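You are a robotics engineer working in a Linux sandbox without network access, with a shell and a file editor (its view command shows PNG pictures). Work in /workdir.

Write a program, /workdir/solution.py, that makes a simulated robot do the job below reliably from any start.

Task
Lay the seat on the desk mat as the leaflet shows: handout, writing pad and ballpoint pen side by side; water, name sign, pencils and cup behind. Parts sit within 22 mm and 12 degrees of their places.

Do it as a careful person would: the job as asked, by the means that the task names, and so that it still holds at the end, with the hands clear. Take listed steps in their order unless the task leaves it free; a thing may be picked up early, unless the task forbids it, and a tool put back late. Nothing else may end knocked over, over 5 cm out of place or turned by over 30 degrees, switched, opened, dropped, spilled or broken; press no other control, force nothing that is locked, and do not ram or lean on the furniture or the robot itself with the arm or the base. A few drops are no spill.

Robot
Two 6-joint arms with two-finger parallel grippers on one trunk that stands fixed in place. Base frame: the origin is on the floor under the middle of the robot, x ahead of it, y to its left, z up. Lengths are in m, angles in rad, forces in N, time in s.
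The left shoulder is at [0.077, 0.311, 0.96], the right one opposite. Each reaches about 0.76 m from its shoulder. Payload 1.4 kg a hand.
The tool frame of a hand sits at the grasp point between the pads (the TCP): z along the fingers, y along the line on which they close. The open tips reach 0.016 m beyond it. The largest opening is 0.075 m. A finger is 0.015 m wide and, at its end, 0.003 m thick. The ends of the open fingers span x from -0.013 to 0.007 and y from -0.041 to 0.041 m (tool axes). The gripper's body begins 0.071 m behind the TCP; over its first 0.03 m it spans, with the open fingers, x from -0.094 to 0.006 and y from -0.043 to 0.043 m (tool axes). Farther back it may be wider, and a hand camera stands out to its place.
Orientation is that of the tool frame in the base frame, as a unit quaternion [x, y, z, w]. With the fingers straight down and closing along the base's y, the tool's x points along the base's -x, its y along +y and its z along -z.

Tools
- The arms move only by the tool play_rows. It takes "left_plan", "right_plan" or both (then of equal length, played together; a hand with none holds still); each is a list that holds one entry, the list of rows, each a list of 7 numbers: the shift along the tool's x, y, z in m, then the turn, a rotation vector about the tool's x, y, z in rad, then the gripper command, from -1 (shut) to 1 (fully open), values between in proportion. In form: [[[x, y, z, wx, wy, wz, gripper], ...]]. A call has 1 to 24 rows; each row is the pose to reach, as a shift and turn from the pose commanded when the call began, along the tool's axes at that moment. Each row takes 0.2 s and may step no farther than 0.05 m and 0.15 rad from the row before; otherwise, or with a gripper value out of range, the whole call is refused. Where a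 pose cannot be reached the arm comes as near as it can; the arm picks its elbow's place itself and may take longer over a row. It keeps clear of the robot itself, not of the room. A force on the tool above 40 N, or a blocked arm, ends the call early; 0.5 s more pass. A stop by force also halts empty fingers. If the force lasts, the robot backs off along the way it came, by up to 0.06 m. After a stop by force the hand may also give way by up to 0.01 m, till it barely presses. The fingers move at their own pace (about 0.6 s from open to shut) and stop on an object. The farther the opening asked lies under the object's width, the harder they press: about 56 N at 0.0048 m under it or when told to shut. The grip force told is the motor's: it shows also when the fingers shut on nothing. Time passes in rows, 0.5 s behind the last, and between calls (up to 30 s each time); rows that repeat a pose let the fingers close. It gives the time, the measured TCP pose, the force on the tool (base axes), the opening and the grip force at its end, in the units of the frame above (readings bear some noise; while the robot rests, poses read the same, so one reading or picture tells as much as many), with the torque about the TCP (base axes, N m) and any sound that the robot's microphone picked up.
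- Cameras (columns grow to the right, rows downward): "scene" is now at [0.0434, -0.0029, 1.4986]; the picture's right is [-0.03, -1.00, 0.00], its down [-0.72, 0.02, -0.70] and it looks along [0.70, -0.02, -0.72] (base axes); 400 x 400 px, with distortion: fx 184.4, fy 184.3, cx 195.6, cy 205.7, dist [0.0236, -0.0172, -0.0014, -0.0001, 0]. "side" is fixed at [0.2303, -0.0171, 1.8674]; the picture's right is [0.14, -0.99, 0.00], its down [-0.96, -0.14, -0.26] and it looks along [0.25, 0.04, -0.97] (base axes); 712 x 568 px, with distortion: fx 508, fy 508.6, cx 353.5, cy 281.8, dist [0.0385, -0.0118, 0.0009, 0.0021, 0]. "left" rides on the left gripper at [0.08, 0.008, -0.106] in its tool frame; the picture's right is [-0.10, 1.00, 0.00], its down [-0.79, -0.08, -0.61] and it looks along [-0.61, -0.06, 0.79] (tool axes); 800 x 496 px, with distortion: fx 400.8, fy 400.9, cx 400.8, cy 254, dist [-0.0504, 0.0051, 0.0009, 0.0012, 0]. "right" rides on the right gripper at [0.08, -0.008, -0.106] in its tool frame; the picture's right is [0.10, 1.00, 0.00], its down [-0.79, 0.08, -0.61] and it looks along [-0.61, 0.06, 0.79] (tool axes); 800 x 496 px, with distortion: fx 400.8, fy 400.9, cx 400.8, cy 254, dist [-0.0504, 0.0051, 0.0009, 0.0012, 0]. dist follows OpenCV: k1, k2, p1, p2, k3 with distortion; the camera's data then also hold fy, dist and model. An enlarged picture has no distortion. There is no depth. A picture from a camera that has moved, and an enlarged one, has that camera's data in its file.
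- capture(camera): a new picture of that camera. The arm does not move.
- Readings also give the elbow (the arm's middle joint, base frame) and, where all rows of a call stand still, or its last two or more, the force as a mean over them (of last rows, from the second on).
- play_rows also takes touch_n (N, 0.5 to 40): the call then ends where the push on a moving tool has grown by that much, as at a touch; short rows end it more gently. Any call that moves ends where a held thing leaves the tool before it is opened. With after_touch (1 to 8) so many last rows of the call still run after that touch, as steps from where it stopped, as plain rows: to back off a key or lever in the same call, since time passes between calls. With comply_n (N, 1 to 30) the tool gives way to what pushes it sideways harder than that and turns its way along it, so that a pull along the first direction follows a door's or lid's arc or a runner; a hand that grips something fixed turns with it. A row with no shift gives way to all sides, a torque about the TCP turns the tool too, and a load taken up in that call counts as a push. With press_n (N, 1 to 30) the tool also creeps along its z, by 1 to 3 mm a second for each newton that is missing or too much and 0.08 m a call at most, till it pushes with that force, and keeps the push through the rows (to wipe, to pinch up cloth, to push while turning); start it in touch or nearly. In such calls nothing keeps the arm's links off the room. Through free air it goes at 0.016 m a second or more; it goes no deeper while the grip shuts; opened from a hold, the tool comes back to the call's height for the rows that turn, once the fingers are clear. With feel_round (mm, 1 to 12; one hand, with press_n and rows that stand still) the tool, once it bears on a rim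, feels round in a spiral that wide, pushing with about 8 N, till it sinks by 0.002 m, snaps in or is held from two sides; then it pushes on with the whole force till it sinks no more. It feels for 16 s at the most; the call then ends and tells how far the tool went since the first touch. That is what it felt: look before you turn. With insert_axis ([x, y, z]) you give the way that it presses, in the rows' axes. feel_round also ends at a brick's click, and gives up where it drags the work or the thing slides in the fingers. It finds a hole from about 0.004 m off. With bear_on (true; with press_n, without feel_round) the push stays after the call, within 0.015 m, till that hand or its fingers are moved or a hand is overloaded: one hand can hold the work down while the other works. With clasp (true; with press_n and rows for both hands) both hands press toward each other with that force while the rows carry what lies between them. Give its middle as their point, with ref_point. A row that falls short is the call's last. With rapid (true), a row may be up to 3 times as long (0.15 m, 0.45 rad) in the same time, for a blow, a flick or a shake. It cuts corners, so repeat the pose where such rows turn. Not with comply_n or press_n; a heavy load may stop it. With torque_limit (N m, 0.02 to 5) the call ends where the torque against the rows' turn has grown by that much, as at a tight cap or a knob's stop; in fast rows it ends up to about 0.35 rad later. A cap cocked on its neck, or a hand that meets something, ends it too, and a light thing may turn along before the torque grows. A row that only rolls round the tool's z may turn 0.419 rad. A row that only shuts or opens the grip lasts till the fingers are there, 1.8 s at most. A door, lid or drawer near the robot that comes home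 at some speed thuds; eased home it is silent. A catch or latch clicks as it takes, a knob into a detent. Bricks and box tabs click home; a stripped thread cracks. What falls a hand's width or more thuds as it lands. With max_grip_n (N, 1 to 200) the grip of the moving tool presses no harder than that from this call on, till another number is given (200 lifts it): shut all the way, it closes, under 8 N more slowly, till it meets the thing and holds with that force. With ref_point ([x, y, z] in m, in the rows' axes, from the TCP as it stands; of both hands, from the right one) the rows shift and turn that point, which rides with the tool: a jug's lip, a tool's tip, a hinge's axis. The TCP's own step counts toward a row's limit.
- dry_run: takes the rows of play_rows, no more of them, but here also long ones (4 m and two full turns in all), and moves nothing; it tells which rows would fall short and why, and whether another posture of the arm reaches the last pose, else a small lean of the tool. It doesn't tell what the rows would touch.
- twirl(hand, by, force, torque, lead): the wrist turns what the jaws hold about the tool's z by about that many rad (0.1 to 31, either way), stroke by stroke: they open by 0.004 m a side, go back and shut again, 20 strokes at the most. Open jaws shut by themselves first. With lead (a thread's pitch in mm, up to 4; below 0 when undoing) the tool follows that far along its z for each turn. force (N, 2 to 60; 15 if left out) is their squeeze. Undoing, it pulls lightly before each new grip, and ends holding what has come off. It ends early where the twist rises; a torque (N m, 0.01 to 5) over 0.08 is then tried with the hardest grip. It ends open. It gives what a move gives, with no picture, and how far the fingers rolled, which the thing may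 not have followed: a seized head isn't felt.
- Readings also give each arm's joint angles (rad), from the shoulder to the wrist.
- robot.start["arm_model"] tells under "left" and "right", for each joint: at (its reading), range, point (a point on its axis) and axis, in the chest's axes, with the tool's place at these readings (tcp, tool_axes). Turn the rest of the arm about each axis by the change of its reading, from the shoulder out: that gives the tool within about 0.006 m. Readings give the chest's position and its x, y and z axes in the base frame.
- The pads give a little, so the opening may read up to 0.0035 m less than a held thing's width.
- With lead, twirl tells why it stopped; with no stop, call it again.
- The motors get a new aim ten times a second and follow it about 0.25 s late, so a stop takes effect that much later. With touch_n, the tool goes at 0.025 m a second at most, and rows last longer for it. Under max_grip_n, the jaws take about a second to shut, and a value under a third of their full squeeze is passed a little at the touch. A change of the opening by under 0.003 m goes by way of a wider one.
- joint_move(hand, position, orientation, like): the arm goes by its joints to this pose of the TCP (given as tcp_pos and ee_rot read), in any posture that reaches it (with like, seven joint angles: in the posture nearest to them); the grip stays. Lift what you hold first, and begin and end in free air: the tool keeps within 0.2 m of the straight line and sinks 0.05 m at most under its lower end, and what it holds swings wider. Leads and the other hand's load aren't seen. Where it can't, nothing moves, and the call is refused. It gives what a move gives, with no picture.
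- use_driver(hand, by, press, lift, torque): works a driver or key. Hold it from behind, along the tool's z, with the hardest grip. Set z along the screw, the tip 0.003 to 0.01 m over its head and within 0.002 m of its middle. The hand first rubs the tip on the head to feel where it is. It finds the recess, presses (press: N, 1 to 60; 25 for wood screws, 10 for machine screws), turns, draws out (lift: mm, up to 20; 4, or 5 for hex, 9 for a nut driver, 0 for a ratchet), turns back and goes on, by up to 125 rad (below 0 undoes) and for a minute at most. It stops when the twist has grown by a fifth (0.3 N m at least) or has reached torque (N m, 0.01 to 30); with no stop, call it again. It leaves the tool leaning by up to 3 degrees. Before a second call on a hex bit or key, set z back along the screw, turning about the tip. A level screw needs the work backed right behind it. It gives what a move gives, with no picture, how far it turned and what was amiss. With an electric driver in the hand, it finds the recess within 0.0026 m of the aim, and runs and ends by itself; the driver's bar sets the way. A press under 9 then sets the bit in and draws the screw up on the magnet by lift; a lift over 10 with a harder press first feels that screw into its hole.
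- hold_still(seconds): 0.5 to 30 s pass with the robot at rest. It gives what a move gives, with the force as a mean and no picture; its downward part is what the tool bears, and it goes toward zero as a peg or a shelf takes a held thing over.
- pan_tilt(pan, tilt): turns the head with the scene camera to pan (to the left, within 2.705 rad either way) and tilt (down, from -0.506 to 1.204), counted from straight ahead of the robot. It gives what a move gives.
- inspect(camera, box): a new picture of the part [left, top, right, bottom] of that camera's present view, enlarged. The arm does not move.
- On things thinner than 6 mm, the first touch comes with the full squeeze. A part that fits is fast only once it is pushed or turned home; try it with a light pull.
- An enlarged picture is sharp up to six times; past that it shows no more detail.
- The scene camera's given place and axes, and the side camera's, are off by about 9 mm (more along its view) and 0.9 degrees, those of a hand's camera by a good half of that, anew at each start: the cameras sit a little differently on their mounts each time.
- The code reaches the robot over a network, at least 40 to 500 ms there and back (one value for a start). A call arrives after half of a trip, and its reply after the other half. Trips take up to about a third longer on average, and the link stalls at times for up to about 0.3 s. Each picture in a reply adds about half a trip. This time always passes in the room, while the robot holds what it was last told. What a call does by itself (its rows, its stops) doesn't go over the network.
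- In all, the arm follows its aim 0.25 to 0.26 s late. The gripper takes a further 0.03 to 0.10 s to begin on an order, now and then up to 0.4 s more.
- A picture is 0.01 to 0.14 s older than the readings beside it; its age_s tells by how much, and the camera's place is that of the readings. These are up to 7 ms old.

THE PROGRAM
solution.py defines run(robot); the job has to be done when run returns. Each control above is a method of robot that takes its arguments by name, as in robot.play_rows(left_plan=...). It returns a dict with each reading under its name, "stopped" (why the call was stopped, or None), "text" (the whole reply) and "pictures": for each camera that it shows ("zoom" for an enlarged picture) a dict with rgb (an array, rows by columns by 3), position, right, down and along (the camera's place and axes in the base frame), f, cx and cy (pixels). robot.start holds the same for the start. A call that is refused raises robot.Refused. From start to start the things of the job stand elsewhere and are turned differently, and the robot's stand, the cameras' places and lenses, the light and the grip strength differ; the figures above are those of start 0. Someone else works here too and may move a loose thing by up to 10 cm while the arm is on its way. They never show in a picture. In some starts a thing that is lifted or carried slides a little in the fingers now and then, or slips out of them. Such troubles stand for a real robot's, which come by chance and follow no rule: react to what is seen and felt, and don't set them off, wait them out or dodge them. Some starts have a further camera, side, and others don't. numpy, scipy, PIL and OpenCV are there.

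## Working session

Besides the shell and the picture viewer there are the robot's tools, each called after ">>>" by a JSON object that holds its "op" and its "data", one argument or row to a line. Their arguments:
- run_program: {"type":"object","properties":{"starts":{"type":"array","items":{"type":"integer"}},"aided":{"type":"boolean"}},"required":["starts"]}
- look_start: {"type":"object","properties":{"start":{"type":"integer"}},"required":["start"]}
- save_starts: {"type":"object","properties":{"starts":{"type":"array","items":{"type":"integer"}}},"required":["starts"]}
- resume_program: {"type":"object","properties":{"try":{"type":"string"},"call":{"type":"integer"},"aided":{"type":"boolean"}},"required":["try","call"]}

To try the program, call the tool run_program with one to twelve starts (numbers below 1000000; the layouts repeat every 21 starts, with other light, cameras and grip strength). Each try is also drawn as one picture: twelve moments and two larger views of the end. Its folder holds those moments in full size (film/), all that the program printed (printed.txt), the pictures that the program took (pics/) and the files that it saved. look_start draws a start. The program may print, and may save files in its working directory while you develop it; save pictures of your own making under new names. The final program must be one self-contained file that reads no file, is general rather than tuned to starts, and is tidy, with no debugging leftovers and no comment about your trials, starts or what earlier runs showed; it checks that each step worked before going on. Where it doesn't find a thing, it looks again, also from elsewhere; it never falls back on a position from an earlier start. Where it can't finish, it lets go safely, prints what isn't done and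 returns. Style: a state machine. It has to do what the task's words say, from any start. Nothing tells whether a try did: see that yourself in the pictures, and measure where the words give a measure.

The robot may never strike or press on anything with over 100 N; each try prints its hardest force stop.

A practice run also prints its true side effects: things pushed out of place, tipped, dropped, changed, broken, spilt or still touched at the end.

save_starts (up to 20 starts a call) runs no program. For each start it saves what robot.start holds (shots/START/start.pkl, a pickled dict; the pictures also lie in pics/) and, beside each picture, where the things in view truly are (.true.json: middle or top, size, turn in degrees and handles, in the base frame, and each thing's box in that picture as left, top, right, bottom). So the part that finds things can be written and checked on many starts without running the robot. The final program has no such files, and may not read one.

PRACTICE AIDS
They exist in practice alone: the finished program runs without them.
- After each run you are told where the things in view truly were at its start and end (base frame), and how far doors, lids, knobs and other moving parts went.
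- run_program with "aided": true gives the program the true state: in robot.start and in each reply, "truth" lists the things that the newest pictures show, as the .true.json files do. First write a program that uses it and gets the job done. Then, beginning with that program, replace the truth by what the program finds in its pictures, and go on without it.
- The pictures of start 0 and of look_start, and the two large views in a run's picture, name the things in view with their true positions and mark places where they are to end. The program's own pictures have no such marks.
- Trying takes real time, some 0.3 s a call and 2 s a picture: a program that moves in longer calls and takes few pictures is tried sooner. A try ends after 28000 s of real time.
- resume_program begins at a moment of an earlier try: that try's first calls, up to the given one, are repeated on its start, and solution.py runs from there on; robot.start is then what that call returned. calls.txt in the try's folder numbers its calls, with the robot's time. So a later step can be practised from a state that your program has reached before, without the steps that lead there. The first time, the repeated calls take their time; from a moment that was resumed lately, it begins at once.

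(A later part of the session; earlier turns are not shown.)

```bash
cd /workdir && cat src/60_things.py; cat /tmp/pc.txt | tail -40
```

```text
# ---------------------------------------------------------------- the things of the job

UPRIGHT, LYING, FLAT = np.eye(4), turn("y", 90 * DEG), turn("x", 90 * DEG)
HALF_TURNS, ANY_TURN = np.array([0, np.pi]), np.arange(0, 360, 15) * DEG
MAT_TOP = 3
GLIMPSED, FOUND, SURE = 0.42, 0.56, 0.68        # qualities of a fit
BERTH_BONUS = 0.13                              # from one side, a standing pencil looks much like a lying one


def at(x, y, z=MAT_TOP, yaw=0):
    return pose(np.array([x, y, z]) * MM) @ turn("z", yaw * DEG)


def grip(x, low, heading, tilt):
    """The tool, tilted from straight down toward the heading, with its tips at x and their lowest corner at low."""
    tool = turn("z", heading * DEG) @ turn("y", np.pi - tilt * DEG)
    pads = carry(tool, 8 * MM * UP)
    return pose((x * MM - pads[0], -pads[1], low * MM - carry(tool, FINGERTIPS)[:, 2].min())) @ tool


@dataclass(eq=False)
class Grips:
    """Ways to hold a thing: tool poses in its frame, their costs, the opening to come with and the width to meet."""
    tools: np.ndarray
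    costs: np.ndarray
    opening: float
    width: tuple

    @property
    def is_thin(self):
        return self.width[1] < 10 * MM


def grips(choices, opening, width):
    tools, costs = zip(*choices)
    return Grips(np.array(tools), np.array(costs), opening * MM, np.array(width) * MM)


@dataclass(eq=False)
class Berth:
    """A slot, hole or rest on a host, and the play (a twist) that a thing has in it."""
    host: "Thing"
    local: np.ndarray
    play: tuple
    depth: float

    @property
    def pose(self):
        return self.host.pose @ self.local


@dataclass(eq=False)
class Thing:
    name: str
    shape: Shape
    place: np.ndarray = None        # where it belongs on the mat ...
    seats: tuple = ()               # ... or the berths that it belongs in
    stock: tuple = ()
    grips: tuple = ()
    squeeze: float = 25.0
    least_gap: float = 0.0          # how far the jaws may shut on it
    attitudes: tuple = (UPRIGHT,)
    spins: np.ndarray = (0.0,)      # turns about its own z that leave it the same
    yaws: np.ndarray = tuple(ANY_TURN)
    pose: np.ndarray = None
    berth: Berth = None
    attempts: int = 0
    set_down: bool = False

    @property
    def middle(self):
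        return carry(self.pose, self.shape.middle)

    @property
    def is_sheet(self):
        return self.shape in (HANDOUT, PAD)

    @property
    def final_pose(self):
        return self.seats[0].host.place @ self.seats[0].local if self.seats else self.place

    @property
    def is_round(self):
        return len(self.spins) > 2

    def is_within(self, shift, angle):
        """Whether the thing is no farther than this from its place on the mat, and turned by no more."""
        if self.is_round or self.attitudes[0] is LYING:
            turned_by = np.arccos(np.clip(self.pose[:3, 2] @ self.place[:3, 2], -1, 1))
        else:
            turned_by = apart(self.pose, self.place @ turn("z", np.array(self.spins)))[1].min()
        return turned_by < angle and norm((self.middle - carry(self.place, self.shape.middle))[:2]) < shift

    def solids(self, T=None):
        T = self.pose if T is None else T
        return [] if T is None else [solid.at(T) for solid in self.shape.solids]

    def standing(self, attitude):
        """The attitude, with the thing's middle over the origin and its underside at height zero."""
        middle = carry(attitude, self.shape.middle) * (attitude is not UPRIGHT)
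        return pose((-middle[0], -middle[1], -carry(attitude, self.shape.corners)[:, 2].min())) @ attitude


def things_of_the_job():
    """The two supports, and the parts in the leaflet's order."""
    tilts, fine = range(-20, 61, 5), np.arange(0, 360, 5) * DEG
    board = Thing("serving board", BOARD, yaws=np.arange(-30, 31, 5) * DEG)
    sorter = Thing("paper sorter", SORTER, yaws=board.yaws)

    def sheet(name, shape, y):
        half = shape.middle[2] / MM
        slot = Berth(sorter, at(0, SORTER_SLOTS[name], 82) @ inv(FLAT) @ pose(-shape.middle),
                     (0.03, 0, 0.005, 0.08, 0, 0), 0.04)
        edge = [(at(x, -63, half) @ FLAT @ turn("y", np.pi - tilt * DEG), abs(x) / 60 + abs(tilt) / 60)
                for x in range(-80, 21, 20) for tilt in range(-20, 51, 10)]
        return Thing(name, shape, at(-40, y), stock=(slot,), grips=(grips(edge, 26, (1, 8)),), squeeze=35.0,
                     yaws=np.arange(-80, 81, 10) * DEG)

    def rod(stations, low, leans, cost):
        return [(inv(LYING) @ grip(z, low, heading, tilt), cost(z, heading, tilt))
                for z in stations for heading, tilt in leans]

    both_ways = list(itertools.product((0, 180), range(-20, 56, 5)))
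    pen = Thing("pen", PEN, at(-40, -175, MAT_TOP + 5.8) @ LYING @ pose(-PEN.middle), attitudes=(LYING,), yaws=fine,
                stock=(Berth(board, at(80, 41, 19.5) @ LYING @ pose(-PEN.middle), (0, 0.005, 0.012, 0.05, 0, 0), 0.01),),
                grips=(grips(rod((45, 55, 65, 75), -4.5, both_ways, lambda z, _, tilt: abs(z - 68) / 40 + abs(tilt) / 60),
                             26, (7, 13)),), squeeze=15.0)
    foot = Thing("sign foot", FOOT, at(120, 55, yaw=90), spins=HALF_TURNS, yaws=ANY_TURN[:12],
                 grips=(grips([(grip(x, 5, 0, tilt), abs(x) / 60 + abs(tilt) / 100)
                               for x in range(-45, 46, 15) for tilt in tilts], 54, (31, 38)),))
    plate = Thing("name plate", PLATE, spins=HALF_TURNS, attitudes=(FLAT,), squeeze=35.0,
                  seats=(Berth(foot, at(0, 0, 8), (0.03, 0.002, 0, 0.15, 0, 0), 0.014),),
                  stock=(Berth(sorter, at(0, SORTER_SLOTS["plate"], 8), (0.03, 0.004, 0, 0.12, 0, 0), 0.035),),
                  grips=(grips([(grip(x, 54, 0, tilt), abs(x) / 80 + abs(tilt) / 100)
                                for x in range(-66, 67, 22) for tilt in range(-30, 71, 10)], 26, (0.8, 5)),))
    bottle = Thing("bottle", BOTTLE, at(120, 177), spins=ANY_TURN, attitudes=(UPRIGHT, LYING), squeeze=30.0,
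                   grips=(grips([(grip(0, 118, 0, tilt), abs(tilt - 30) / 100) for tilt in range(0, 91, 10)], 56, (26, 33)),
                          grips([(at(0, 0, z) @ turn("y", np.pi - tilt * DEG), 0.3)
                                 for z in (62, 86) for tilt in range(50, 141, 5)], 72, (44, 53))))
    block = Thing("pencil block", BLOCK, at(120, -70, yaw=90), spins=HALF_TURNS, yaws=ANY_TURN[:12],
                  grips=tuple(grips([(grip(0, low, heading, tilt), abs(tilt) / 100 + (low - 10) / 15 + heading / 300)
                                     for low in (10, 18) for tilt in tilts], width + 19, (width - 5, width + 2))
                              for heading, width in ((0, 30), (90, 56))))
    lean = (0, 0, 0, 0.14, 0.14, 0)
    stand = tuple(Berth(sorter, at(x, y, 8), lean, 0.035) for x, y in SORTER_HOLES)
    holes = tuple(Berth(block, at(x, 0, 6), lean, 0.028) for x in (-14, 14))
    shaft = grips([(at(0, 0, z) @ turn("y", np.pi - tilt * DEG) @ at(0, 0, -7), abs(z - 80) / 60 + abs(tilt - 55) / 60)
                   for z in (65, 80, 95, 110) for tilt in range(20, 81, 5)], 22, (3.5, 9))
    fallen = grips(rod((75, 95, 115), -2.5, both_ways, lambda z, _, tilt: 1 + abs(z - 80) / 60), 22, (3.5, 9))
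    pencils = [Thing(name, PENCIL, seats=holes, stock=stand, grips=(shaft, fallen), spins=ANY_TURN, attitudes=(LYING,),
                     yaws=fine) for name in ("first pencil", "second pencil")]
    flats = [*itertools.product((-150, -120, -30, 0, 30, 120, 150, 180), tilts), *itertools.product((-60, 60), tilts[8:])]
    holder = Thing("cup holder", HOLDER, at(117, -150, yaw=-90), squeeze=15.0,
                   grips=(grips([(grip(0, max(21, 15 + tilt / 5), heading, tilt), (abs(heading) in (60, 120)) + abs(tilt) / 100)
                                 for heading, tilt in flats], 75, (60, 69)),))
    cup = Thing("cup", CUP, seats=(Berth(holder, at(0, 0, 3), (0.005, 0.005, 0.005, 0, 0, 0), 0.034),),
                spins=ANY_TURN, squeeze=3.5, least_gap=57 * MM, attitudes=(UPRIGHT, turn("y", 82 * DEG)),
                grips=(grips([(grip(0, 61, 0, tilt), abs(tilt - 20) / 100) for tilt in range(0, 76, 5)], 75, (55, 71)),))
    return [board, sorter], [sheet("handout", HANDOUT, 112), sheet("pad", PAD, -62), pen, foot, plate, bottle, block,
                             *pencils, holder, cup]


class World:
    """Where everything is, as last seen."""

    def __init__(self):
        self.supports, self.parts = things_of_the_job()
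        self.things = self.supports + self.parts
        self.bare_spots = np.zeros((0, 3))

    def solids(self, *without):
        """The bulk of all other things; one that has not been seen may still be in its stock."""
        solids = []
        for thing in (thing for thing in self.things if thing not in without):
            presumed = [berth.pose for berth in thing.stock if berth.host.pose is not None and len(thing.stock) == 1]
            solids += [solid for T in (presumed if thing.pose is None else [thing.pose]) for solid in thing.solids(T)]
        return solids

    def riders(self, host):
        return [part for part in self.parts if part.berth and part.berth.host is host]

    def vacant(self, berths, thing):
        taken = [other.berth for other in self.parts if other is not thing]
        return [berth for berth in berths if berth.host.pose is not None and berth not in taken]

    def floors(self, without=None):
        """The flat solids that things may stand on."""
        flat = [thing for thing in self.things if thing.shape.radius > 0.1 and thing.berth is None]
        return MAT.solids + [solid for thing in flat if thing is not without for solid in thing.solids()[:1]]

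    def heights(self, points, without=None):
        height = np.zeros(points.shape[:-1])
        for floor in self.floors(without):
            inside = floor.distance(points * [1, 1, 0] + floor.corners.mean(0) * UP) < 0
            height[inside] = np.maximum(height[inside], floor.high[2])
        return height

    def rested(self, thing, T):
        """The pose in which the thing comes to rest from T: in the nearest attitude, and tilted if it is on an edge."""
        attitude = min(thing.attitudes, key=lambda R: abs(R[2, 2] - T[2, 2]))
        axis = int(abs(attitude[2, 0]) > 0.5) * 2
        level = turn("z", yaw_of(T, axis) - yaw_of(attitude, axis)) @ thing.standing(attitude)
        centre = (carry(T, thing.shape.middle) - carry(level, thing.shape.middle)) * [1, 1, 0]
        if thing in self.supports:
            return pose(centre) @ level
        if thing.is_sheet:
            return pose(centre + MAT_TOP * MM * UP) @ level
        under = carry(level, thing.shape.edge)
        under = under[under[:, 2] < MM]
        slopes = grid(*[np.linspace(-0.2, 0.2, 41)] * 2)
        needed = (self.heights(under + centre) - slopes @ under[:, :2].T).max(1)
        best = np.argmin(needed + 0.003 * norm(slopes))
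        return from_twist([*centre[:2], needed[best], slopes[best, 1], -slopes[best, 0], 0]) @ level

    def fit(self, thing, view, T, berth):
        """Fit the thing near T, either in a berth or resting freely."""
        shape, views, others = thing.shape, [view], self.solids(thing)
        others += [solid for part in self.parts if part.pose is None for slot in part.stock if slot.host is thing
                   for solid in part.solids(T @ slot.local)]
        if berth:
            play = np.array(berth.play)
            return fit_shape(shape, T, views, others, T, play, play + np.repeat([0.3 * MM, 0.003], 3))
        is_round, reach = thing.is_round and T[2, 2] > 0.7, 0.008 + 0.08 * shape.radius
        search = np.array([reach, reach, 0, 0, 0, 0 if is_round else min(1.5 * reach / shape.radius, 0.5)])
        sigma = np.array([0.01, 0.01, 0.1 * MM, 0.3 * MM / shape.radius, 0.3 * MM / shape.radius, search[5] + 1e-4])
        if thing.is_sheet:
            sigma[2:5] = MM, 0.01, 0.01
        for scale in (1, 0.3):
            T = self.rested(thing, turned_to_handle(T, view, others) if shape is HOLDER and scale < 1 else T)
            frame = pose(T[:3, 3] if T[2, 2] > 0.7 else carry(T, shape.middle))
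            fit = fit_shape(shape, T, views, others, frame, scale * search, sigma)
            T = fit.pose
        if T[2, 2] > 0.7 and shape.radius < 0.1 and fit.edges < 0.92 and not (thing.set_down or shape is HOLDER):
            tipping = np.array([0.004, 0.004, 0, 0.15, min(0.15, 0.008 / shape.corners[:, 0].max()), 0])
            tipped = fit_shape(shape, T, views, others, T @ pose(1.6 * shape.middle * UP), tipping, sigma + tipping)
            if tipped.quality > fit.quality + 0.04:
                return tipped
        return fit

    def is_another(self, thing, T):
        """Whether what would be the thing at T is part of something else."""
        spots = carry(T, thing.shape.spot)[::3, None]
        return np.mean(clearance(spots, 0, self.solids(thing, *self.supports)) < 2 * MM) > 0.65

    def find(self, thing, view, area=WORK_AREA):
        """Look for the thing where it was, in its berths, and then all over the area. Tell how well it was seen."""
        def best_of(guesses):
            fits = [(self.fit(thing, view, T, berth), berth) for T, berth in guesses]
            fits = [(fit.quality + BERTH_BONUS * bool(berth), fit.pose, berth) for fit, berth in fits
                    if not self.is_another(thing, fit.pose)]
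            return max(fits, key=lambda found: found[0], default=(0, None, None))

        def anywhere():
            alike = self.solids(thing, *[other for other in self.things if other.shape.key != thing.shape.key])
            alike += [skin.at(other.pose) for other in self.parts if other is not thing and other.pose is not None
                      for skin in other.shape.skins if skin.colour == "wine"]
            for attitude in thing.attitudes:
                yaws = np.array(thing.yaws[:1] if thing.is_round and attitude is UPRIGHT else thing.yaws)
                start = raised(thing.standing(attitude), 2 * MM)
                yield from ((T, None) for T in likely_poses(thing.shape, start, yaws, view, alike, area))

        berths = [(berth.pose, berth) for berth in self.vacant(thing.seats + thing.stock, thing)]
        last = [] if thing.pose is None else [(thing.pose, thing.berth)]
        quality = 0
        for guesses in (last, berths, anywhere()) if thing.berth else (last + berths, anywhere()):
            found = best_of(guesses)
            if found[0] > quality + 0.05:
                quality, T, berth = found
            if quality > SURE:
                break
        if quality > FOUND:
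            thing.pose, thing.berth = self.rested(thing, T) if thing.is_sheet and not berth else T, berth
        return quality

    def survey(self, view, held=()):
        """Bring all things but those held up to date from the view, and return those that it does not show."""
        spots = grid(np.arange(-0.14, 0.04, 0.03), np.arange(-0.6, -0.24, 0.03), [0])
        colours = view.sample(view.project(spots[:, None] + grid(*[np.linspace(-0.035, 0.035, 8)] * 2, [0])))
        self.bare_spots = spots[np.ptp(colours, axis=1).max(1) < 0.45]
        hosts_first = sorted(self.things, key=lambda thing: (thing in self.parts, bool(thing.seats), -thing.shape.radius))
        unsure = [thing for thing in hosts_first if thing not in held and self.find(thing, view) < 0.75]
        return [thing for thing in unsure if self.find(thing, view) <= FOUND]
holder 0.2s (149,149,33 t0) (150,169,92 t0) (-33,-41,39 t0)
plate 0.6s (-57,-350,63 t0) (-23,-263,147 t11) (-75,15,180 t0)
plate 0.1s (-75,15,180 t0) (102,55,45 t3)
bottle 1.3s (35,-212,33 t7) (39,103,65 t1) (62,220,76 t0) (120,177,33 t0)
block 0.0s (116,-381,30 t0) (126,-112,42 t0) (115,-75,33 t0)
pencil 1.2s (-149,-410,63 t0) (-149,-410,133 t0) (-149,-410,183 t0) (115,-61,57 t0)
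pencil2 0.0s (-113,-410,63 t0) (115,-89,57 t0)
holder 0.2s (-33,-41,39 t0) (39,-129,56 t5) (91,-169,87 t0) (117,-163,33 t0)
cup 0.7s (-142,310,35 t0) (44,-137,108 t0) (117,-150,60 t0)
== 17 [0.51 0.03] foot:L ASIDE -2,276 | handout:R | pad:R | pen:L | foot:L -17,0 y4 lean18 | holder:L ASIDE -27,-30 | plate:R AIR -75,15 | plate:L lean3 | PUSH foot:L h-0t44 | bottle:L | block:R -5,-5 | pencil:R | pencil2:R | holder:R | cup:R | 44 s
foot 0.0s (106,156,33 t0) (98,290,35 t0)
bottle 0.2s (89,-118,33 t0) (95,-110,64 t0) (-20,-600,30 t0)
holder 3.1s (-13,132,33 t0) (28,-604,194 t14) (-107,-582,150 t0) (-107,-582,30 t0)
handout 0.1s (-43,-284,68 t90) (-46,-132,138 t54) (-14,-1,130 t32) (-40,120,33 t25)
pad 0.1s (-49,-328,68 t90) (-1,-219,85 t60) (-9,-177,58 t48) (-40,-54,33 t25)
pen 0.3s (98,361,44 t90) (128,325,113 t90) (-40,-165,33 t90)
foot 0.0s (98,290,35 t0) (108,55,33 t18)
plate 0.1s (-55,-373,63 t0) (108,55,45 t6)
bottle 2.0s (-20,-600,30 t0) (110,100,151 t0) (90,199,109 t0) (120,177,33 t0)
block 0.2s (36,-189,33 t0) (138,-202,86 t0) (115,-75,33 t0)
pencil 0.3s (-155,-420,63 t0) (-149,-398,105 t0) (115,-61,57 t0)
pencil2 0.0s (-119,-425,63 t0) (115,-89,57 t0)
holder 0.2s (-107,-582,30 t0) (86,-433,85 t0) (117,-168,33 t0)
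cup 1.5s (-107,319,35 t0) (30,-153,99 t6) (117,-155,60 t0)
== 18 [0.51 0.03] foot:L ASIDE 98,290 | bottle:R ASIDE -20,-600 | holder:R ASIDE -110,-570 | handout:R | pad:R | pen:L 0,5 | foot:L -9,0 y-6 lean18 | plate:R lean6 | PUSH foot:L h-0t44 | bottle:R | block:R -5,-5 | pencil:R | pencil2:R | holder:R 0,-5 | cup:R | 24 s
holder 0.1s (59,205,33 t0) (88,324,35 t0)
handout 0.2s (-57,-260,68 t90) (-20,-75,101 t60) (-17,-8,88 t36) (-40,120,33 t25)
pad 0.1s (-57,-305,68 t90) (-58,-167,145 t52) (-22,-106,50 t28) (-40,-54,33 t25)
cup 1.5s (-91,326,35 t0) (-14,202,42 t9) (52,-602,135 t0) (40,-600,30 t0)
pen 0.3s (68,376,44 t90) (69,371,72 t90) (83,332,71 t90) (-40,-175,33 t90)
foot 2.9s (-80,-570,30 t0) (-119,-448,216 t4) (119,55,33 t7)
plate 0.0s (-57,-350,63 t0) (120,55,45 t0)
bottle 1.5s (15,-492,30 t0) (113,-501,122 t0) (-5,221,115 t5) (120,177,33 t0)
block 0.1s (158,-189,33 t0) (150,-97,96 t0) (120,-70,33 t0)
pencil 0.9s (-149,-410,63 t0) (-148,-384,131 t0) (-49,-274,110 t6) (120,-84,57 t0)
pencil2 1.8s (-113,-410,63 t0) (-99,-352,116 t0) (84,-58,79 t0) (120,-56,57 t0)
holder 0.0s (88,324,35 t0) (71,319,54 t0) (-72,292,35 t0)
holder 2.2s (-72,292,35 t0) (15,-33,71 t0) (17,-169,125 t0) (117,-163,33 t0)
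cup 0.1s (40,-600,30 t0) (117,-320,71 t4) (117,-150,60 t0)
== 19 [ 0.46 -0.03] foot:R ASIDE -80,-570 NOROUTE | holder:L ASIDE 75,320 | handout:R | pad:R | cup:R ASIDE 40,-600 | pen:L | foot:R y-2 lean7 | plate:R | bottle:R | block:R | pencil:R | pencil2:R | holder:L ASIDE -63,301 | holder:R | cup:R | 48 s
```

```bash
cd /workdir && cat src/10_base.py src/20_shapes.py src/40_arm.py
```

```text
"""Lay a conference seat on the desk mat, in the order of the leaflet.

The world frame is the mat's: origin on the table under its middle, x away from
the robot, y to the left, z up. Lengths are in metres unless they are scaled by MM.
"""
import copy
import itertools
from dataclasses import dataclass, replace
from enum import Enum, auto

import cv2
import numpy as np
from scipy.ndimage import maximum_filter1d, uniform_filter1d
from scipy.optimize import least_squares
from scipy.sparse.csgraph import dijkstra
from scipy.spatial import ConvexHull
from scipy.spatial.transform import Rotation

MM = 0.001
DEG = np.pi / 180
UP = np.array([0.0, 0.0, 1.0])


# ---------------------------------------------------------------- rigid geometry

def pose(position=(0, 0, 0), rotation=np.eye(3)):
    position, rotation = np.asarray(position, float), np.asarray(rotation, float)
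    T = np.zeros(np.broadcast_shapes(position.shape[:-1], rotation.shape[:-2]) + (4, 4))
    T[..., :3, :3], T[..., :3, 3], T[..., 3, 3] = rotation, position, 1
    return T


def turn(axis, angle):
    """Rotation(s) about the axis 'x', 'y' or 'z', as poses."""
    k = "xyz".index(axis)
    i, j = (k + 1) % 3, (k + 2) % 3
    T = np.zeros(np.shape(angle) + (4, 4))
    T[..., k, k] = T[..., 3, 3] = 1
    T[..., i, i] = T[..., j, j] = np.cos(angle)
    T[..., j, i] = np.sin(angle)
    T[..., i, j] = -T[..., j, i]
    return T


def inv(T):
    R = np.swapaxes(T[..., :3, :3], -1, -2)
    return pose(-(R @ T[..., :3, 3:])[..., 0], R)


def from_twist(twist):
    twist = np.array(twist, float)
    return pose(twist[..., :3], Rotation.from_rotvec(twist[..., 3:]).as_matrix())


def to_twist(T):
    return np.concatenate([T[..., :3, 3], Rotation.from_matrix(T[..., :3, :3]).as_rotvec()], -1)


def rigid(T):
    """The pose without the rounding errors that products of poses gather."""
    return from_twist(to_twist(T))


def carry(T, points):
    """Points (n, 3) or one point, moved by the pose(s) T."""
    points = np.asarray(points, float)
    if points.ndim == 1:
        return T[..., :3, :3] @ points + T[..., :3, 3]
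    return points @ np.swapaxes(T[..., :3, :3], -1, -2) + T[..., None, :3, 3]


def norm(v):
    return np.sqrt(np.sum(np.square(v), axis=-1))


def unit(v):
    return v / np.maximum(norm(v), 1e-12)[..., None]


def raised(T, height):
    return pose(np.multiply.outer(height, UP)) @ T


def yaw_of(T, axis=0):
    return np.arctan2(T[..., 1, axis], T[..., 0, axis])


def apart(A, B):
    """Distance and angle between poses."""
    twist = to_twist(inv(A) @ B)
    return norm(twist[..., :3]), norm(twist[..., 3:])


def between(A, B, fractions):
    return A @ from_twist(np.multiply.outer(fractions, to_twist(inv(A) @ B)))


def grid(*axes):
    return np.stack(np.meshgrid(*axes, indexing="ij"), -1).reshape(-1, len(axes))


class Solid:
    """A convex body, given by its corners."""

    def __init__(self, corners, colour=None, planes=None):
        self.corners, self.colour = np.asarray(corners, float), colour
        if planes is None:
            planes = np.unique(ConvexHull(self.corners).equations.round(6), axis=0)
        self.planes = planes
        self.low, self.high = self.corners.min(0), self.corners.max(0)

    def at(self, T, grown=0.0):
        return Solid(carry(T, self.corners), self.colour, self.planes @ inv(T) - [0, 0, 0, grown])

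    def distance(self, points):
        return (points @ self.planes[:, :3].T + self.planes[:, 3]).max(-1)

    def hides(self, points, eye):
        """Whether the body lies between each point and the eye."""
        here = points @ self.planes[:, :3].T + self.planes[:, 3] + 0.15 * MM
        there = self.planes[:, :3] @ eye + self.planes[:, 3]
        with np.errstate(divide="ignore", invalid="ignore"):
            cross = here / (here - there)
        enter = np.where(here > there, cross, 0).max(1, initial=0)
        leave = np.where(here < there, cross, 1).min(1, initial=1)
        return enter < leave


def box(x, y, z, colour=None):
    return Solid(grid(x, y, z) * MM, colour)


def ring(radius, z, sides=32):
    angles = np.arange(sides) * 2 * np.pi / sides
    radius = radius * 2 / (1 + np.cos(np.pi / sides))
    return np.stack([radius * np.cos(angles), radius * np.sin(angles), np.full(sides, z)], 1) * MM


def turned(profile, colour=None, sides=32):
    """The convex body of revolution about z through the (radius, z) pairs."""
    return Solid(np.vstack([ring(r, z, sides) for r, z in profile]), colour)


def clearance(centres, radii, solids, limit=0.03):
    """Least distance, up to the limit, from each set of balls (..., n, 3) to the solids."""
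    flat = centres.reshape(-1, 3)
    radii = np.broadcast_to(radii, centres.shape[:-1]).ravel()
    gap = np.full(len(flat), limit)
    low, high = flat.T - radii - limit, flat.T + radii + limit
    for solid in solids:
        near = np.flatnonzero((low[2] < solid.high[2]) & (low[1] < solid.high[1]) & (high[1] > solid.low[1]))
        near = near[(low[0, near] < solid.high[0]) & (high[0, near] > solid.low[0])]
        if len(near):
            gap[near] = np.minimum(gap[near], solid.distance(flat[near]) - radii[near])
    return gap.reshape(centres.shape[:-1]).min(-1)


# ---------------------------------------------------------------- what the things look like

# Ranges of brightness, red over green and blue over green: logarithms, relative to the table.
COLOURS = {
    "any": [(-9, 9), (-9, 9), (-9, 9)],
    "mat": [(-2.4, -0.35), (-0.35, 0.03), (0.0, 0.4)],
    "walnut": [(-2.1, -0.45), (0.09, 0.28), (-0.16, 0.02)],
    "oak": [(-1.9, -0.05), (0.13, 0.29), (-0.36, -0.13)],
    "red": [(-1.6, -0.1), (0.42, 1.3), (-0.32, 0.08)],
    "wine": [(-1.6, -0.1), (0.2, 1.0), (-0.15, 0.12)],
    "blue": [(-1.7, -0.1), (-0.9, -0.23), (0.22, 0.52)],
    "water": [(-0.5, 0.3), (-0.15, -0.06), (0.06, 0.14)],
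    "white": [(-0.6, 0.9), (-0.04, 0.06), (-0.02, 0.1)],
    "black": [(-2.6, -0.7), (-0.04, 0.08), (-0.07, 0.08)],
}
COLOUR_NAMES = list(COLOURS)
COLOUR_RANGES = np.array(list(COLOURS.values()), np.float32)


class Shape:
    """A thing's look (coloured convex skins, round holes) and its bulk (solids).

    Edge points carry the normals of their two faces, so that any view can tell
    which of them are outline and which are visible creases. The key colour is the one to search for.
    """

    def __init__(self, skins, solids=None, holes=(), spacing=4 * MM, creases=True, contrast=0.15, key=None):
        self.skins, self.solids, self.contrast = skins, solids or skins, contrast
        self.key = COLOUR_NAMES.index(key or skins[0].colour)
        self.corners = corners = np.vstack([skin.corners for skin in skins])
        self.middle = (corners.min(0) + corners.max(0)) / 2
        self.radius = norm(corners - self.middle).max()
        edges, spots = [], []
        for skin in skins:
            hull = ConvexHull(skin.corners)
            colour = COLOUR_NAMES.index(skin.colour or "any")
            edges += [(*edge, colour) for edge in self._edge_points(hull, spacing, creases)]
            spots += [(spot, normal, colour) for spot, normal in self._face_points(hull, 1.5 * spacing)
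                      if all(other.distance(spot + 0.1 * MM * normal) > 0 for other in skins)]
        for x, radius, z in holes:
            for point in ring(radius, z, 16):
                edges.append((point + [x * MM, 0, 0], unit(np.cross(UP, point)), UP, UP, True, 0))
        self.edge, self.tangent, self.face_a, self.face_b, self.sharp, self.edge_colour = map(np.array, zip(*edges))
        self.spot, self.spot_normal, self.spot_colour = map(np.array, zip(*spots))
        points = np.vstack([corners, self.edge, self.spot])
        self.cloud = points[np.unique(points // (20 * MM), axis=0, return_index=True)[1]]

    @staticmethod
    def _edge_points(hull, spacing, creases):
        rng = np.random.default_rng(0)
        for face, neighbours in enumerate(hull.neighbors):
            for corner, other in enumerate(neighbours):
                a, b = hull.equations[[face, other], :3]
                if other > face and a @ b < 0.9999:
                    start, end = hull.points[np.delete(hull.simplices[face], corner)]
                    count = int(norm(end - start) / spacing + rng.random())
                    for t in (np.arange(count) + 0.5) / max(count, 1):
                        yield start + t * (end - start), unit(end - start), a, b, creases and a @ b < 0.6

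    @staticmethod
    def _face_points(hull, spacing):
        corners = hull.points[hull.simplices]
        areas = np.cumsum(norm(np.cross(corners[:, 1] - corners[:, 0], corners[:, 2] - corners[:, 0])) / 2)
        faces = np.searchsorted(areas, np.arange(0, areas[-1], spacing ** 2))
        for face, weights in zip(faces, np.random.default_rng(0).dirichlet([1, 1, 1], len(faces))):
            yield weights @ corners[face], hull.equations[face, :3]


MAT = Shape([box((-165, 165), (-210, 210), (0, 3), "mat")], spacing=6 * MM, creases=False, contrast=0.6)
BOARD = Shape([box((-165, 165), (-60, 60), (0, 5), "oak")], spacing=6 * MM, creases=False)
BOARD.solids = BOARD.skins + [box((x - 5, x + 5), (27, 55), (5, 17)) for x in (35, 125)]
SORTER_SLOTS = {"handout": 80, "pad": 35, "plate": -10}
SORTER_HOLES = [(-92, -70), (-56, -70)]
SORTER = Shape([box((-110, 110), (-100, 100), (0, 8), "oak"), box((-106, -42), (-82, -58), (8, 43), "oak")],
               spacing=5 * MM)
SORTER.solids = SORTER.skins + [box((-75, 75), (y - 11, y + 11), (8, 43)) for y in SORTER_SLOTS.values()]
HANDOUT = Shape([box((-105, 105), (-74, 74), (0, 4), "white")], spacing=6 * MM, creases=False)
PAD = Shape([box((-105, 105), (-74, 74), (0, 5.8), "white"), box((88, 105), (-74, 74), (5.8, 6), "wine")],
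            [box((-105, 105), (-74, 74), (0, 6))], spacing=6 * MM, creases=False, key="wine")
PEN = Shape([turned([(3, 0), (3, 7)], "any", 16), turned([(5.3, 7), (5.3, 90)], "white", 16),
             turned([(5.8, 90), (5.8, 123)], "black", 16), turned([(4.6, 123), (0.8, 141)], "any", 16)],
            [turned([(5.5, 0), (5.5, 125), (1, 141)], sides=8)], spacing=3 * MM, creases=False, key="black")
FOOT = Shape([box((-60, 60), y, (0, 22), "walnut") for y in ((-18, -2.5), (2.5, 18))],
             [box((-60, 60), (-18, 18), (0, 22))])
PLATE = Shape([box((-80, 80), (-1.5, 1.5), (0, 80), "red")], creases=False)
BOTTLE = Shape([turned([(22, 0), (25, 4), (25, 46)], "water"), turned([(25.4, 46), (25.4, 59)], "blue"),
                turned([(25.4, 59), (25.4, 70)], "white"), turned([(25.4, 70), (25.4, 82)], "blue"),
                turned([(25, 82), (25, 92), (20, 107), (12.5, 117)], "water"),
                turned([(15.2, 120), (15.2, 133.5)], "white")],
               [turned([(25.4, 0), (25.4, 94), (14, 117)], sides=16), turned([(15.2, 117), (15.2, 134)], sides=12)],
               key="blue")
BLOCK = Shape([box((-28, 28), (-15, 15), (0, 34), "walnut")], holes=[(-14, 5.3, 34), (14, 5.3, 34)], spacing=3 * MM)
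PENCIL = Shape([turned([(3.4, 0), (3.4, 131)], "red", 16), turned([(3.4, 131), (0.4, 147)], "any", 16)],
               [turned([(3.6, 0), (3.6, 130), (0.4, 146)], sides=8)], spacing=3 * MM, creases=False)
HOLDER = Shape([turned([(28, 0), (33.2, 35.5), (32.2, 37.5)], "blue"),
                Solid([(x * MM, y * MM, z * MM) for y in (-3, 3) for x, z in
                       ((30, 8), (33, 33), (50, 33), (56, 29), (59, 21), (56, 13), (49, 8))], "blue")],
               creases=False)
HANDLE_LINE = np.array([(x, 0, z) for x, z in ((39, 31), (43, 31), (47, 31), (51, 30), (54, 27), (56, 22), (54, 16),
                                               (50, 12), (44, 11))]) * MM
CUP = Shape([turned([(23.4, 0), (29.4, 42.5)], "white"), turned([(29.4, 42.5), (32.4, 64)], "red"),
             turned([(32.4, 64), (33.9, 74.5)], "white")], [turned([(24, 0), (34.4, 76)])], key="red")
# ---------------------------------------------------------------- the arms

class Setback(Exception):
    """A step did not work; the job goes on with a fresh look."""


SHOULDER, UPPER_ARM, FOREARM, WRIST, HAND, ELBOW_BEND = 0.02, 0.264, 0.2522, 0.0739, (0.044, 0, 0.1664), 0.2401
FULL_STRETCH = 0.9965 * (UPPER_ARM + FOREARM)
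JOINT_LOW = np.array([-2.0, -1.2, ELBOW_BEND + 0.27, -1.536, 0.035, -2.059])
JOINT_HIGH = np.array([1.7, 2.059, 2.85, 1.536, 3.107, 2.059])
JOINT_LEVERS = np.array([0.5, 0.45, 0.4, 0.3, 0.3, 0.3])
REST = np.array([-1.25, -0.1, 1.75, 1.2, np.pi / 2, 0])
WORK_POSTURE = np.array([0, 0.7, 1.4, 0.5, np.pi / 2, 0])
WIDEST = 75 * MM
BEARING = 3.5 * MM      # a lag that only contact explains
ROW_SHIFT, ROW_TURN, ROWS_PER_CALL = 0.045, 0.135, 24


def link_poses(side, q):
    """Shoulder, elbow, wrist and tool in the frame of the arm's foot."""
    q = np.moveaxis(q, -1, 0)
    shoulder = turn("z", -side * q[0]) @ pose((SHOULDER, 0, 0)) @ turn("y", q[1])
    elbow = shoulder @ pose(UPPER_ARM * UP) @ turn("y", q[2] - ELBOW_BEND)
    wrist = elbow @ pose(FOREARM * UP) @ turn("y", q[3] + ELBOW_BEND)
    tool = wrist @ pose(WRIST * UP) @ turn("x", side * (np.pi / 2 - q[4])) @ turn("z", -side * q[5]) @ pose(HAND)
    return shoulder, elbow, wrist, tool


def joint_angles(side, tool):
    """The inverse of link_poses, elbow up. A pose out of reach is fallen short of, level, with the elbow below its range."""
    centre = carry(tool, -np.array(HAND))
    heading = np.arctan2(centre[..., 1], centre[..., 0])
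    R = turn("z", -heading) @ tool
    pitch = np.arctan2(R[..., 0, 2], R[..., 2, 2]) % (2 * np.pi)
    out = norm(centre[..., :2]) - SHOULDER - WRIST * np.sin(pitch)
    up = centre[..., 2] - WRIST * np.cos(pitch)
    out = np.minimum(out, np.sqrt(np.maximum(FULL_STRETCH ** 2 - up ** 2, 0)))
    elbow = np.arccos(np.clip((out ** 2 + up ** 2 - UPPER_ARM ** 2 - FOREARM ** 2) / (2 * UPPER_ARM * FOREARM), -1, 1))
    lean = np.arctan2(out, up) - np.arctan2(FOREARM * np.sin(elbow), UPPER_ARM + FOREARM * np.cos(elbow))
    return np.stack([-side * heading, lean, elbow + ELBOW_BEND, pitch - lean - elbow - ELBOW_BEND,
                     np.pi / 2 + side * np.arcsin(np.clip(R[..., 1, 2], -1, 1)),
                     -side * np.arctan2(R[..., 1, 0], R[..., 1, 1])], -1)


def weight_levers(side, q):
    """How far the hand sinks for each joint's turn, which is what makes that joint sag."""
    height = carry(link_poses(side, q[..., None, :] + 1e-4 * np.eye(7, 6))[3], (-0.044, 0, -0.1))[..., 2]
    return (height[..., 6:] - height[..., :6]) / 1e-4


def joint_room(q):
    return np.minimum(q - JOINT_LOW, JOINT_HIGH - q).min(-1)


def fingers(gap, *sections):
    """Both fingers between sections (z, x of the slanted edge, thickness at the straight edge)."""
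    corners = np.array([corner for z, x, thick in sections
                        for corner in ((6.5, 0, z), (6.5, thick, z), (x, 0, z), (x, 2.7, z))]) * MM
    return [Solid((corners + [0, gap / 2, 0]) * [1, side, 1], "black") for side in (-1, 1)]


FINGER_SECTIONS = [(16, -4.8, 2.7), (-8, -24.4, 7), (-38, -65, 22), (-54, -94, 24)]
FINGERTIPS = np.array([(6.5, 0, 16), (-4.8, 0, 16)]) * MM
HAND_BODY = [box((-94, 6), (-43, 43), (-75, -54)), box((-74, -14), (-30, 30), (-195, -75)),
             box((-14, 70), (-12, 12), (-114, -98)), box((65, 95), (-20, 20), (-122, -92))]
FINGER_BALLS = np.array([(4.5, 1.4, 14, 2.3), (-3, 1.4, 14, 2.3), (3, 2, 6, 3.5), (-9, 2, 6, 3.5), (2, 3, -5, 5),
                         (-17, 2, -5, 5), (0, 5, -18, 8), (-31, 3, -19, 7), (-3, 9, -33, 12), (-25, 6, -33, 10),
                         (-50, 4, -35, 9), (-5, 11, -48, 14), (-35, 8, -48, 12), (-78, 0, -49, 10)]) * MM
PALM_BALLS = np.array([(x, y, -66, 15) for x in (-82, -57, -31, -6) for y in (-31, 0, 31)]
                      + [(-44, 0, z, 33) for z in (-100, -133, -166)]
                      + [(x, 0, -106, 12) for x in (5, 30, 55)] + [(80, y, -107, 19) for y in (-8, 8)]) * MM
WRIST_BALLS = np.array([(0, -18, 0, 42), (0, 18, 0, 42), (-15, 0, 40, 42), (-52, 0, 74, 36), (10, 0, 74, 36)]) * MM
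LINK_BALLS = np.array([(0, 0, z, 48) for z in (60, 125, 190, 255)]) * MM


def hand_balls(gap):
    """Rows of x, y, z and radius that fill the hand, in the tool frame."""
    return np.vstack([(FINGER_BALLS + [0, gap / 2, 0, 0]) * [1, side, 1, 1] for side in (-1, 1)] + [PALM_BALLS])


def hand_solids(gap):
    return [solid for k in range(3) for solid in fingers(gap, *FINGER_SECTIONS[k:k + 2])] + HAND_BODY


class Arm:
    """One arm. Joint angles are those it reads (q) or was last sent to (aim); poses are true ones in the world."""

    def __init__(self, robot, name):
        self.robot, self.name = robot, name
        self.side = 1 if name == "left" else -1
        self.foot_on_robot = self.foot = pose((0.06, 0.3 * self.side, 0.96))
        self.offset, self.sag = np.zeros(6), np.zeros(6)
        self.opening = WIDEST
        self.read(robot.start)
        self.aim = self.q
        self.mount = inv(self.tool) @ stated_camera(robot.start["pictures"][name])
        self.table_colour = TABLE_GREY

    def read(self, reply):
        self.q = np.delete(reply[f"{self.name}_joint angles"], 2)
        self.gap = reply[f"{self.name}_finger_gap"]
        self.squeeze = reply[f"{self.name}_grasp_force"]

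    def misreading(self, q):
        return self.offset + self.sag * weight_levers(self.side, q)

    def tool_at(self, q):
        return self.foot @ link_poses(self.side, q + self.misreading(q))[3]

    @property
    def tool(self):
        return self.tool_at(self.q)

    @property
    def lag(self):
        """How far the tool stays above its aim. The arm is soft, so this tells when it bears on something."""
        return self.tool[2, 3] - self.tool_at(self.aim)[2, 3]

    @property
    def is_holding(self):
        return self.gap > 0.9 * MM and self.squeeze > 1.1

    def solve_roughly(self, tools):
        return joint_angles(self.side, inv(self.foot) @ tools) - self.misreading(WORK_POSTURE)

    def solve(self, tools):
        return joint_angles(self.side, inv(self.foot) @ tools) - self.misreading(self.solve_roughly(tools))

    def balls(self, q, in_hand):
        """Centres and radii of balls that fill the arm at these joint angles, with those given in the tool frame."""
        groups = (LINK_BALLS[1:], LINK_BALLS[:-1], WRIST_BALLS, in_hand)
        frames = link_poses(self.side, q + self.misreading(WORK_POSTURE))
        centres = [carry(self.foot @ frame, group[:, :3]) for frame, group in zip(frames, groups)]
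        return np.concatenate(centres, -2), np.concatenate([group[:, 3] for group in groups])

    def solids(self):
        """The hand, then the wrist and the two links, as they stand."""
        shoulder, elbow, wrist, tool = (self.foot @ T for T in link_poses(self.side, self.q + self.misreading(self.q)))
        link = box((-40, 40), (-40, 40), (-35, 290))
        return ([solid.at(tool, MM) for solid in hand_solids(self.gap)]
                + [box((-80, 35), (-45, 45), (-35, 105)).at(wrist), link.at(elbow), link.at(shoulder)])

    def call(self, control, **arguments):
        try:
            reply = getattr(self.robot, control)(**arguments)
        except self.robot.Refused as refusal:
            raise Setback(f"a move of the {self.name} arm was refused: {refusal}") from refusal
        self.read(reply)
        if reply["stopped"]:
            self.aim = self.q
            raise Setback(f"the {self.name} arm was stopped: {reply['stopped']}")

    def rest(self):
        self.call("hold_still", seconds=0.5)

    def anchor(self):
        """Give the robot the aim outright, since rows only tell it how the aim changes."""
        tool = self.foot_on_robot @ link_poses(self.side, self.aim)[3]
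        self.call("joint_move", hand=self.name, position=tool[:3, 3].tolist(), like=np.insert(self.aim, 2, 0).tolist(),
                  orientation=Rotation.from_matrix(tool[:3, :3]).as_quat().tolist())

    def play(self, path, openings=None, **options):
        """Run through joint angles, one row each."""
        tools = link_poses(self.side, np.vstack([self.aim, path]))[3]
        jaws = np.clip(2 * (self.opening if openings is None else openings) / WIDEST - 1, -1, 1)
        rows = np.insert(to_twist(inv(tools[0]) @ tools[1:]), 6, jaws, axis=1)
        self.call("play_rows", **{f"{self.name}_plan": [rows.tolist()]}, **options)
        self.aim = path[-1]

    def follow(self, waypoints, pace=1.0):
        """Move through joint angles at this share of the top speed, easing in and out of each call."""
        corners = np.vstack([self.aim, waypoints])
        fine = np.vstack([np.linspace(a, b, 40, endpoint=False) for a, b in zip(corners, corners[1:])] + [corners[-1]])
        tools = link_poses(self.side, fine)[3]
        shift, angle = apart(tools[:-1], tools[1:])
        rows = np.max([shift / ROW_SHIFT, angle / ROW_TURN, np.abs(np.diff(fine, axis=0)).max(1) / 0.2], 0) / pace
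        calls = int(rows.sum() / (ROWS_PER_CALL - 2)) + 1
        count = int(rows.sum() / calls) + 3
        speed = np.tile(np.minimum(1, np.minimum(np.arange(count) + 1, count - np.arange(count)) / 3), calls)
        marks = np.cumsum(speed) / speed.sum() * rows.sum()
        for path in np.split(np.stack([np.interp(marks, np.r_[0, np.cumsum(rows)], joint) for joint in fine.T], 1), calls):
            self.play(path)

    def move(self, *tools, pace=0.4, slack=12 * MM):
        """Move the tool in straight lines through the poses, which it may fall short of by the slack."""
        corners = [self.tool_at(self.aim), *tools]
        way = np.vstack([between(a, b, np.arange(1, 7) / 6) for a, b in zip(corners, corners[1:])])
        path = np.clip(self.solve(way), JOINT_LOW - [0, 0, 0.11, 0, 0, 0], JOINT_HIGH)
        if np.abs(np.diff(np.vstack([self.aim, path]), axis=0)).max() > 0.7 or apart(self.tool_at(path), way)[0].max() > slack:
            raise Setback(f"the {self.name} arm cannot go straight there")
        self.follow(path, pace)

    def reaches(self, *tools):
        """Move gently through the poses, and tell whether the tool got to the last without meeting anything."""
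        self.move(*tools, pace=0.17)
        return apart(self.tool, self.tool_at(self.aim))[0] < 1.7 * BEARING

    def feel_floor(self, tool):
        """Let the tool down till it bears on something, and return how high over this pose that is."""
        for height in np.arange(5, -11, -3) * MM:
            self.move(raised(tool, height), pace=0.15)
            if self.lag > BEARING:
                break
        return height + self.lag

    def open(self, opening, rows=3):
        self.opening = min(opening, WIDEST)
        self.play([self.aim] * rows, np.linspace(self.gap, self.opening, rows + 1)[1:])

    def shut(self, force, opening=0.0):
        self.opening = opening
        for _ in range(6):
            before = self.gap
            self.play([self.aim] * 2, max_grip_n=force)
            if abs(self.gap - before) < MM and self.squeeze > 1.1:
                break
```

```bash
cd /workdir && cat dev/p1.py dev/build.sh dev/slip.py dev/cfg.py dev/ed.py dev/dbg.py dev/tl.py | head -260; grep -B12 NOROUTE /tmp/pc.txt | head -5
```

```text
from t8 import *
class R: pass
def setup(s):
    r=R(); r.start=pickle.load(open(f'shots/{s}/start.pkl','rb')); Tr,m=truth(s); arms=[Arm(r,h) for h in('left','right')]; W=World()
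    for a in arms: a.foot=pose(-m)@a.foot_on_robot; a.q=REST.copy()
    for t in W.things:
        n=NM.get(t.name,t.name); T=nominal(n,Tr,m)[1]
        if t.stock: t.berth=t.stock[n=='pencil2']; t.pose=t.berth.pose
        else: t.pose=W.rested(t,T)
    W.bare_spots=grid(np.arange(-0.14, 0.04, 0.03), np.arange(-0.6, -0.48, 0.03), [0])
    return W,arms,Planner(W,arms,pose(-m)),m
def desc(T): return f'h{np.degrees(np.arctan2(-T[0,1],T[1,1])):.0f}t{np.degrees(np.arccos(-T[2,2])):.0f}'
def play(W,arms,P,tag):
    todo=list(W.parts); out=f'== {tag} '; t0=time.time(); foot=W.parts[3]
    for it in range(40):
        if not todo: break
        mv=P.next_step(todo); t=mv.thing if mv else todo[0]; n=NM.get(t.name,t.name)
        if not mv:
            out+=f'**{n} FAIL** '; t.pose=t.final_pose; t.berth=t.seats[0] if t.seats else None; todo.remove(t); continue
        if isinstance(mv,Push):
            out+=f'PUSH {n}:{mv.arm.name[0].upper()} {desc(mv.start)} | '
            if mv.opening: W.parts[4].pose=W.parts[4].final_pose; t.pose=t.place; todo.remove(t)
            else: t.pose=W.rested(t,pose(t.pose[:3,3]+.3*(mv.end-mv.start)[:3,3])@turn('z',np.arctan2(-mv.start[0,1],mv.start[1,1])))
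            continue
        a=mv.arm; A,B=mv.start.pose@mv.hold,mv.end.pose@mv.hold
        try:
            k=len(P.route(a,a.solve(hovering(A)),hand_balls(mv.grips.opening),P.obstacles(a),False)); a.q=a.solve(raised(A,mv.start.lift))
            t1=time.time(); k=P.route(a,a.solve(raised(B,mv.end.lift)),np.vstack([hand_balls(mv.grips.width[1]),np.c_[carry(inv(mv.hold),t.shape.cloud),np.zeros(len(t.shape.cloud))]]),P.obstacles(a,t),True)
            if os.environ.get('R'): print(n,'%.1fs'%(time.time()-t1),*['(%.0f,%.0f,%.0f t%.0f)'%(*(carry(T,t.shape.middle)[:2]*1e3),carry(T,t.shape.corners)[:,2].min()*1e3,np.degrees(np.arccos(min(1,T[2,2])))) for T in a.tool_at(np.vstack([a.q,k]))@inv(mv.hold)])
            k=len(k)
        except Setback: k='NOROUTE'
        a.q=REST.copy(); t.pose,t.berth=mv.end.pose,mv.end.berth; lean=np.degrees(np.arccos(min(1,t.pose[2,2])))
        if t.is_sheet: t.pose=tipped_up(t.pose,-LAY_ANGLE)
        if t is foot: t.pose=W.rested(t,t.pose@at(0,-11*np.sin(lean*DEG),0))
        w=((t.pose[:2,3]-(t.place[:2,3] if mv.end.kind is Kind.PLACE and not t.seats else 0))*1e3).round().astype(int)
        out+=f'{n}:{a.name[0].upper()}'+(f' {desc(A)}>{desc(B)}' if os.environ.get('V') else '')+('' if mv.end.kind is Kind.PLACE else ' '+mv.end.kind.name)+(f' {w[0]},{w[1]}' if w.any() and not t.berth else '')+(f' y{np.degrees(yaw_of(t.pose))%180-90:.0f}' if n=='foot' and mv.end.kind is Kind.PLACE else '')+(f' lean{lean:.0f}' if n in('foot','plate') and lean>1 else '')+(f' {k}' if k=='NOROUTE' else '')+' | '
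        if mv.end.kind is Kind.PLACE:
            todo.remove(t)
            if n=='plate' and not foot.is_within(*SQUARELY): todo.insert(0,foot)
    return out+f'{round(time.time()-t0)} s'
if __name__=='__main__':
  for s in map(int,sys.argv[1:]):
    W,arms,P,m=setup(s); print(play(W,arms,P,f'{s} {m[:2]}'),flush=True)
#!/bin/sh
# usage: dev/build.sh [final]
cd /workdir
python - "$@" <<'P'
import glob,sys
parts=[open(f).read().strip('\n') for f in sorted(glob.glob('src/*.py'))]
if 'final' not in sys.argv: parts+=[open(f).read() for f in ['dev/debug.py']+sys.argv[1:]]
open('solution.py','w').write('\n\n\n'.join(parts)+'\n'); compile(open('solution.py').read(),'solution.py','exec')
P

# ---- development only: let things slip on purpose
_rng = np.random.default_rng()
_SLIP = {}
_play = Arm.play
def _p(self, path, openings=None, **options):
    J = _R[1]; who = [f.name for f in _tb.extract_stack(limit=6)]
    mine = [m for m in J.held if m.arm is self]
    if not _SLIP:
        r = np.random.default_rng(int(abs(sum(_R[0].start['left_joint angles']) * 1e5 + _R[0].start['pictures']['scene']['cx'] * 100)))
        for p in J.world.parts: _SLIP[p.name] = r.uniform(0.15, 1) if r.random() < _P.get(p.name.split()[-1], 0) else -1
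    if len(J.held) == 1 and mine and 'follow' in who and ('carry' in who or 'pick' in who):
        n = mine[0].thing.name; u = _SLIP[n]
        if u > 0 and (u < 0.3 or 'carry' in who):
            k = int(len(path) * (u / 0.3 if u < 0.3 else (u - 0.3) / 0.7)); _SLIP[n] = -1
            path = np.array(path)[:k + 4]; keep = self.opening
            path = np.vstack([path] + [path[-1]] * (k + 4 - len(path)))
            _play(self, path, np.where(np.arange(len(path)) < max(k - 1, 0), keep, self.gap + (0.02 if mine[0].thing.is_sheet else 0.012)))
            T = self.tool_at(path[k]) @ inv(mine[0].hold)
            _play(self, [self.aim] * 3)
            raise Setback(f'INJECTED {n} at {(carry(T, mine[0].thing.shape.middle) * 1e3).round()} t{np.degrees(np.arccos(min(1, T[2, 2]))):.0f}')
    _play(self, path, openings, **options)
Arm.play = _p
_P=dict(handout=.6,pad=.6,pen=.5,foot=.6,plate=.5,bottle=.6,block=.7,pencil=.4,holder=.7,cup=.8)
import glob
def sub(f,a,b):
    f=glob.glob(f'/workdir/src/{f}*')[0] if '/' not in f else '/workdir/'+f
    s=open(f).read(); assert s.count(a)==1,(f,a,s.count(a)); open(f,'w').write(s.replace(a,b))
def cut(f,a,b,new):
    """replace from the start of a up to (not including) b"""
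    f=glob.glob(f'/workdir/src/{f}*')[0] if '/' not in f else '/workdir/'+f
    s=open(f).read(); assert s.count(a)==1,(f,a,s.count(a)); i=s.index(a); j=s.index(b,i+1) if b else len(s); open(f,'w').write(s[:i]+new+s[j:])
"""dbg.py RUN 'python patch' : replay a run with its own solution.py after executing the patch in its namespace"""
import sys,io,contextlib
from rp import *
d='/workdir/runs/'+sys.argv[1]; G={'__name__':'__main__','out':lambda *a: sys.stderr.write(' '.join(map(str,a))+'\n'),'os':os}
exec(compile(open(d+'/solution.py').read(),'solution.py','exec'),G); exec(sys.argv[2],G)
with contextlib.redirect_stdout(io.StringIO()): G['run'](Replay(d))
"""compact timeline of a run: tl.py RUNPREFIX"""
import sys,glob,re
ab={'pencil block':'block','sign foot':'foot','name plate':'plate','first pencil':'p1','second pencil':'p2','cup holder':'holder','the ':'','arm was stopped: stopped in ':'','left ':'L ','right ':'R '}
for d in sorted(sum((glob.glob(f'/workdir/runs/{a}*') for a in sys.argv[1:]),[])):
    out=[]
    for l in open(d+'/log.txt'):
        l=l.replace('has left','has gone from').replace('thing left','thing quit')
        for a,b in ab.items(): l=l.replace(a,b)
        w=l.split()
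        if not w: continue
        if w[0][0]=='#': c=w[0][1:]
        if l[0]=='#' and w[2]=='pick': x=w[3]+('' if 'PLACE' in l else '~')
        elif l[0]=='#' and w[2] in('push','search','give_up'): x=w[2].upper()+':'+''.join(w[3:4])
        elif re.match(r'[A-Z_]+: ',l): x='['+c+' '+re.sub(r'\(. hand\)|; commanded.*|\(readings.*|[\[\].]|INJECTED','',' '.join(w[1:])).replace('  ',' ').strip()+']'
        elif 'Error' in l: x=l.strip()
        else: continue
        out.append(x)
    print(d.split('/')[-1],' '.join(out))
pad 0.1s (-57,-305,68 t90) (-58,-167,145 t52) (-22,-106,50 t28) (-40,-54,33 t25)
cup 1.5s (-91,326,35 t0) (-14,202,42 t9) (52,-602,135 t0) (40,-600,30 t0)
pen 0.3s (68,376,44 t90) (69,371,72 t90) (83,332,71 t90) (-40,-175,33 t90)
foot 2.9s (-80,-570,30 t0) (-119,-448,216 t4) (119,55,33 t7)
plate 0.0s (-57,-350,63 t0) (120,55,45 t0)
```

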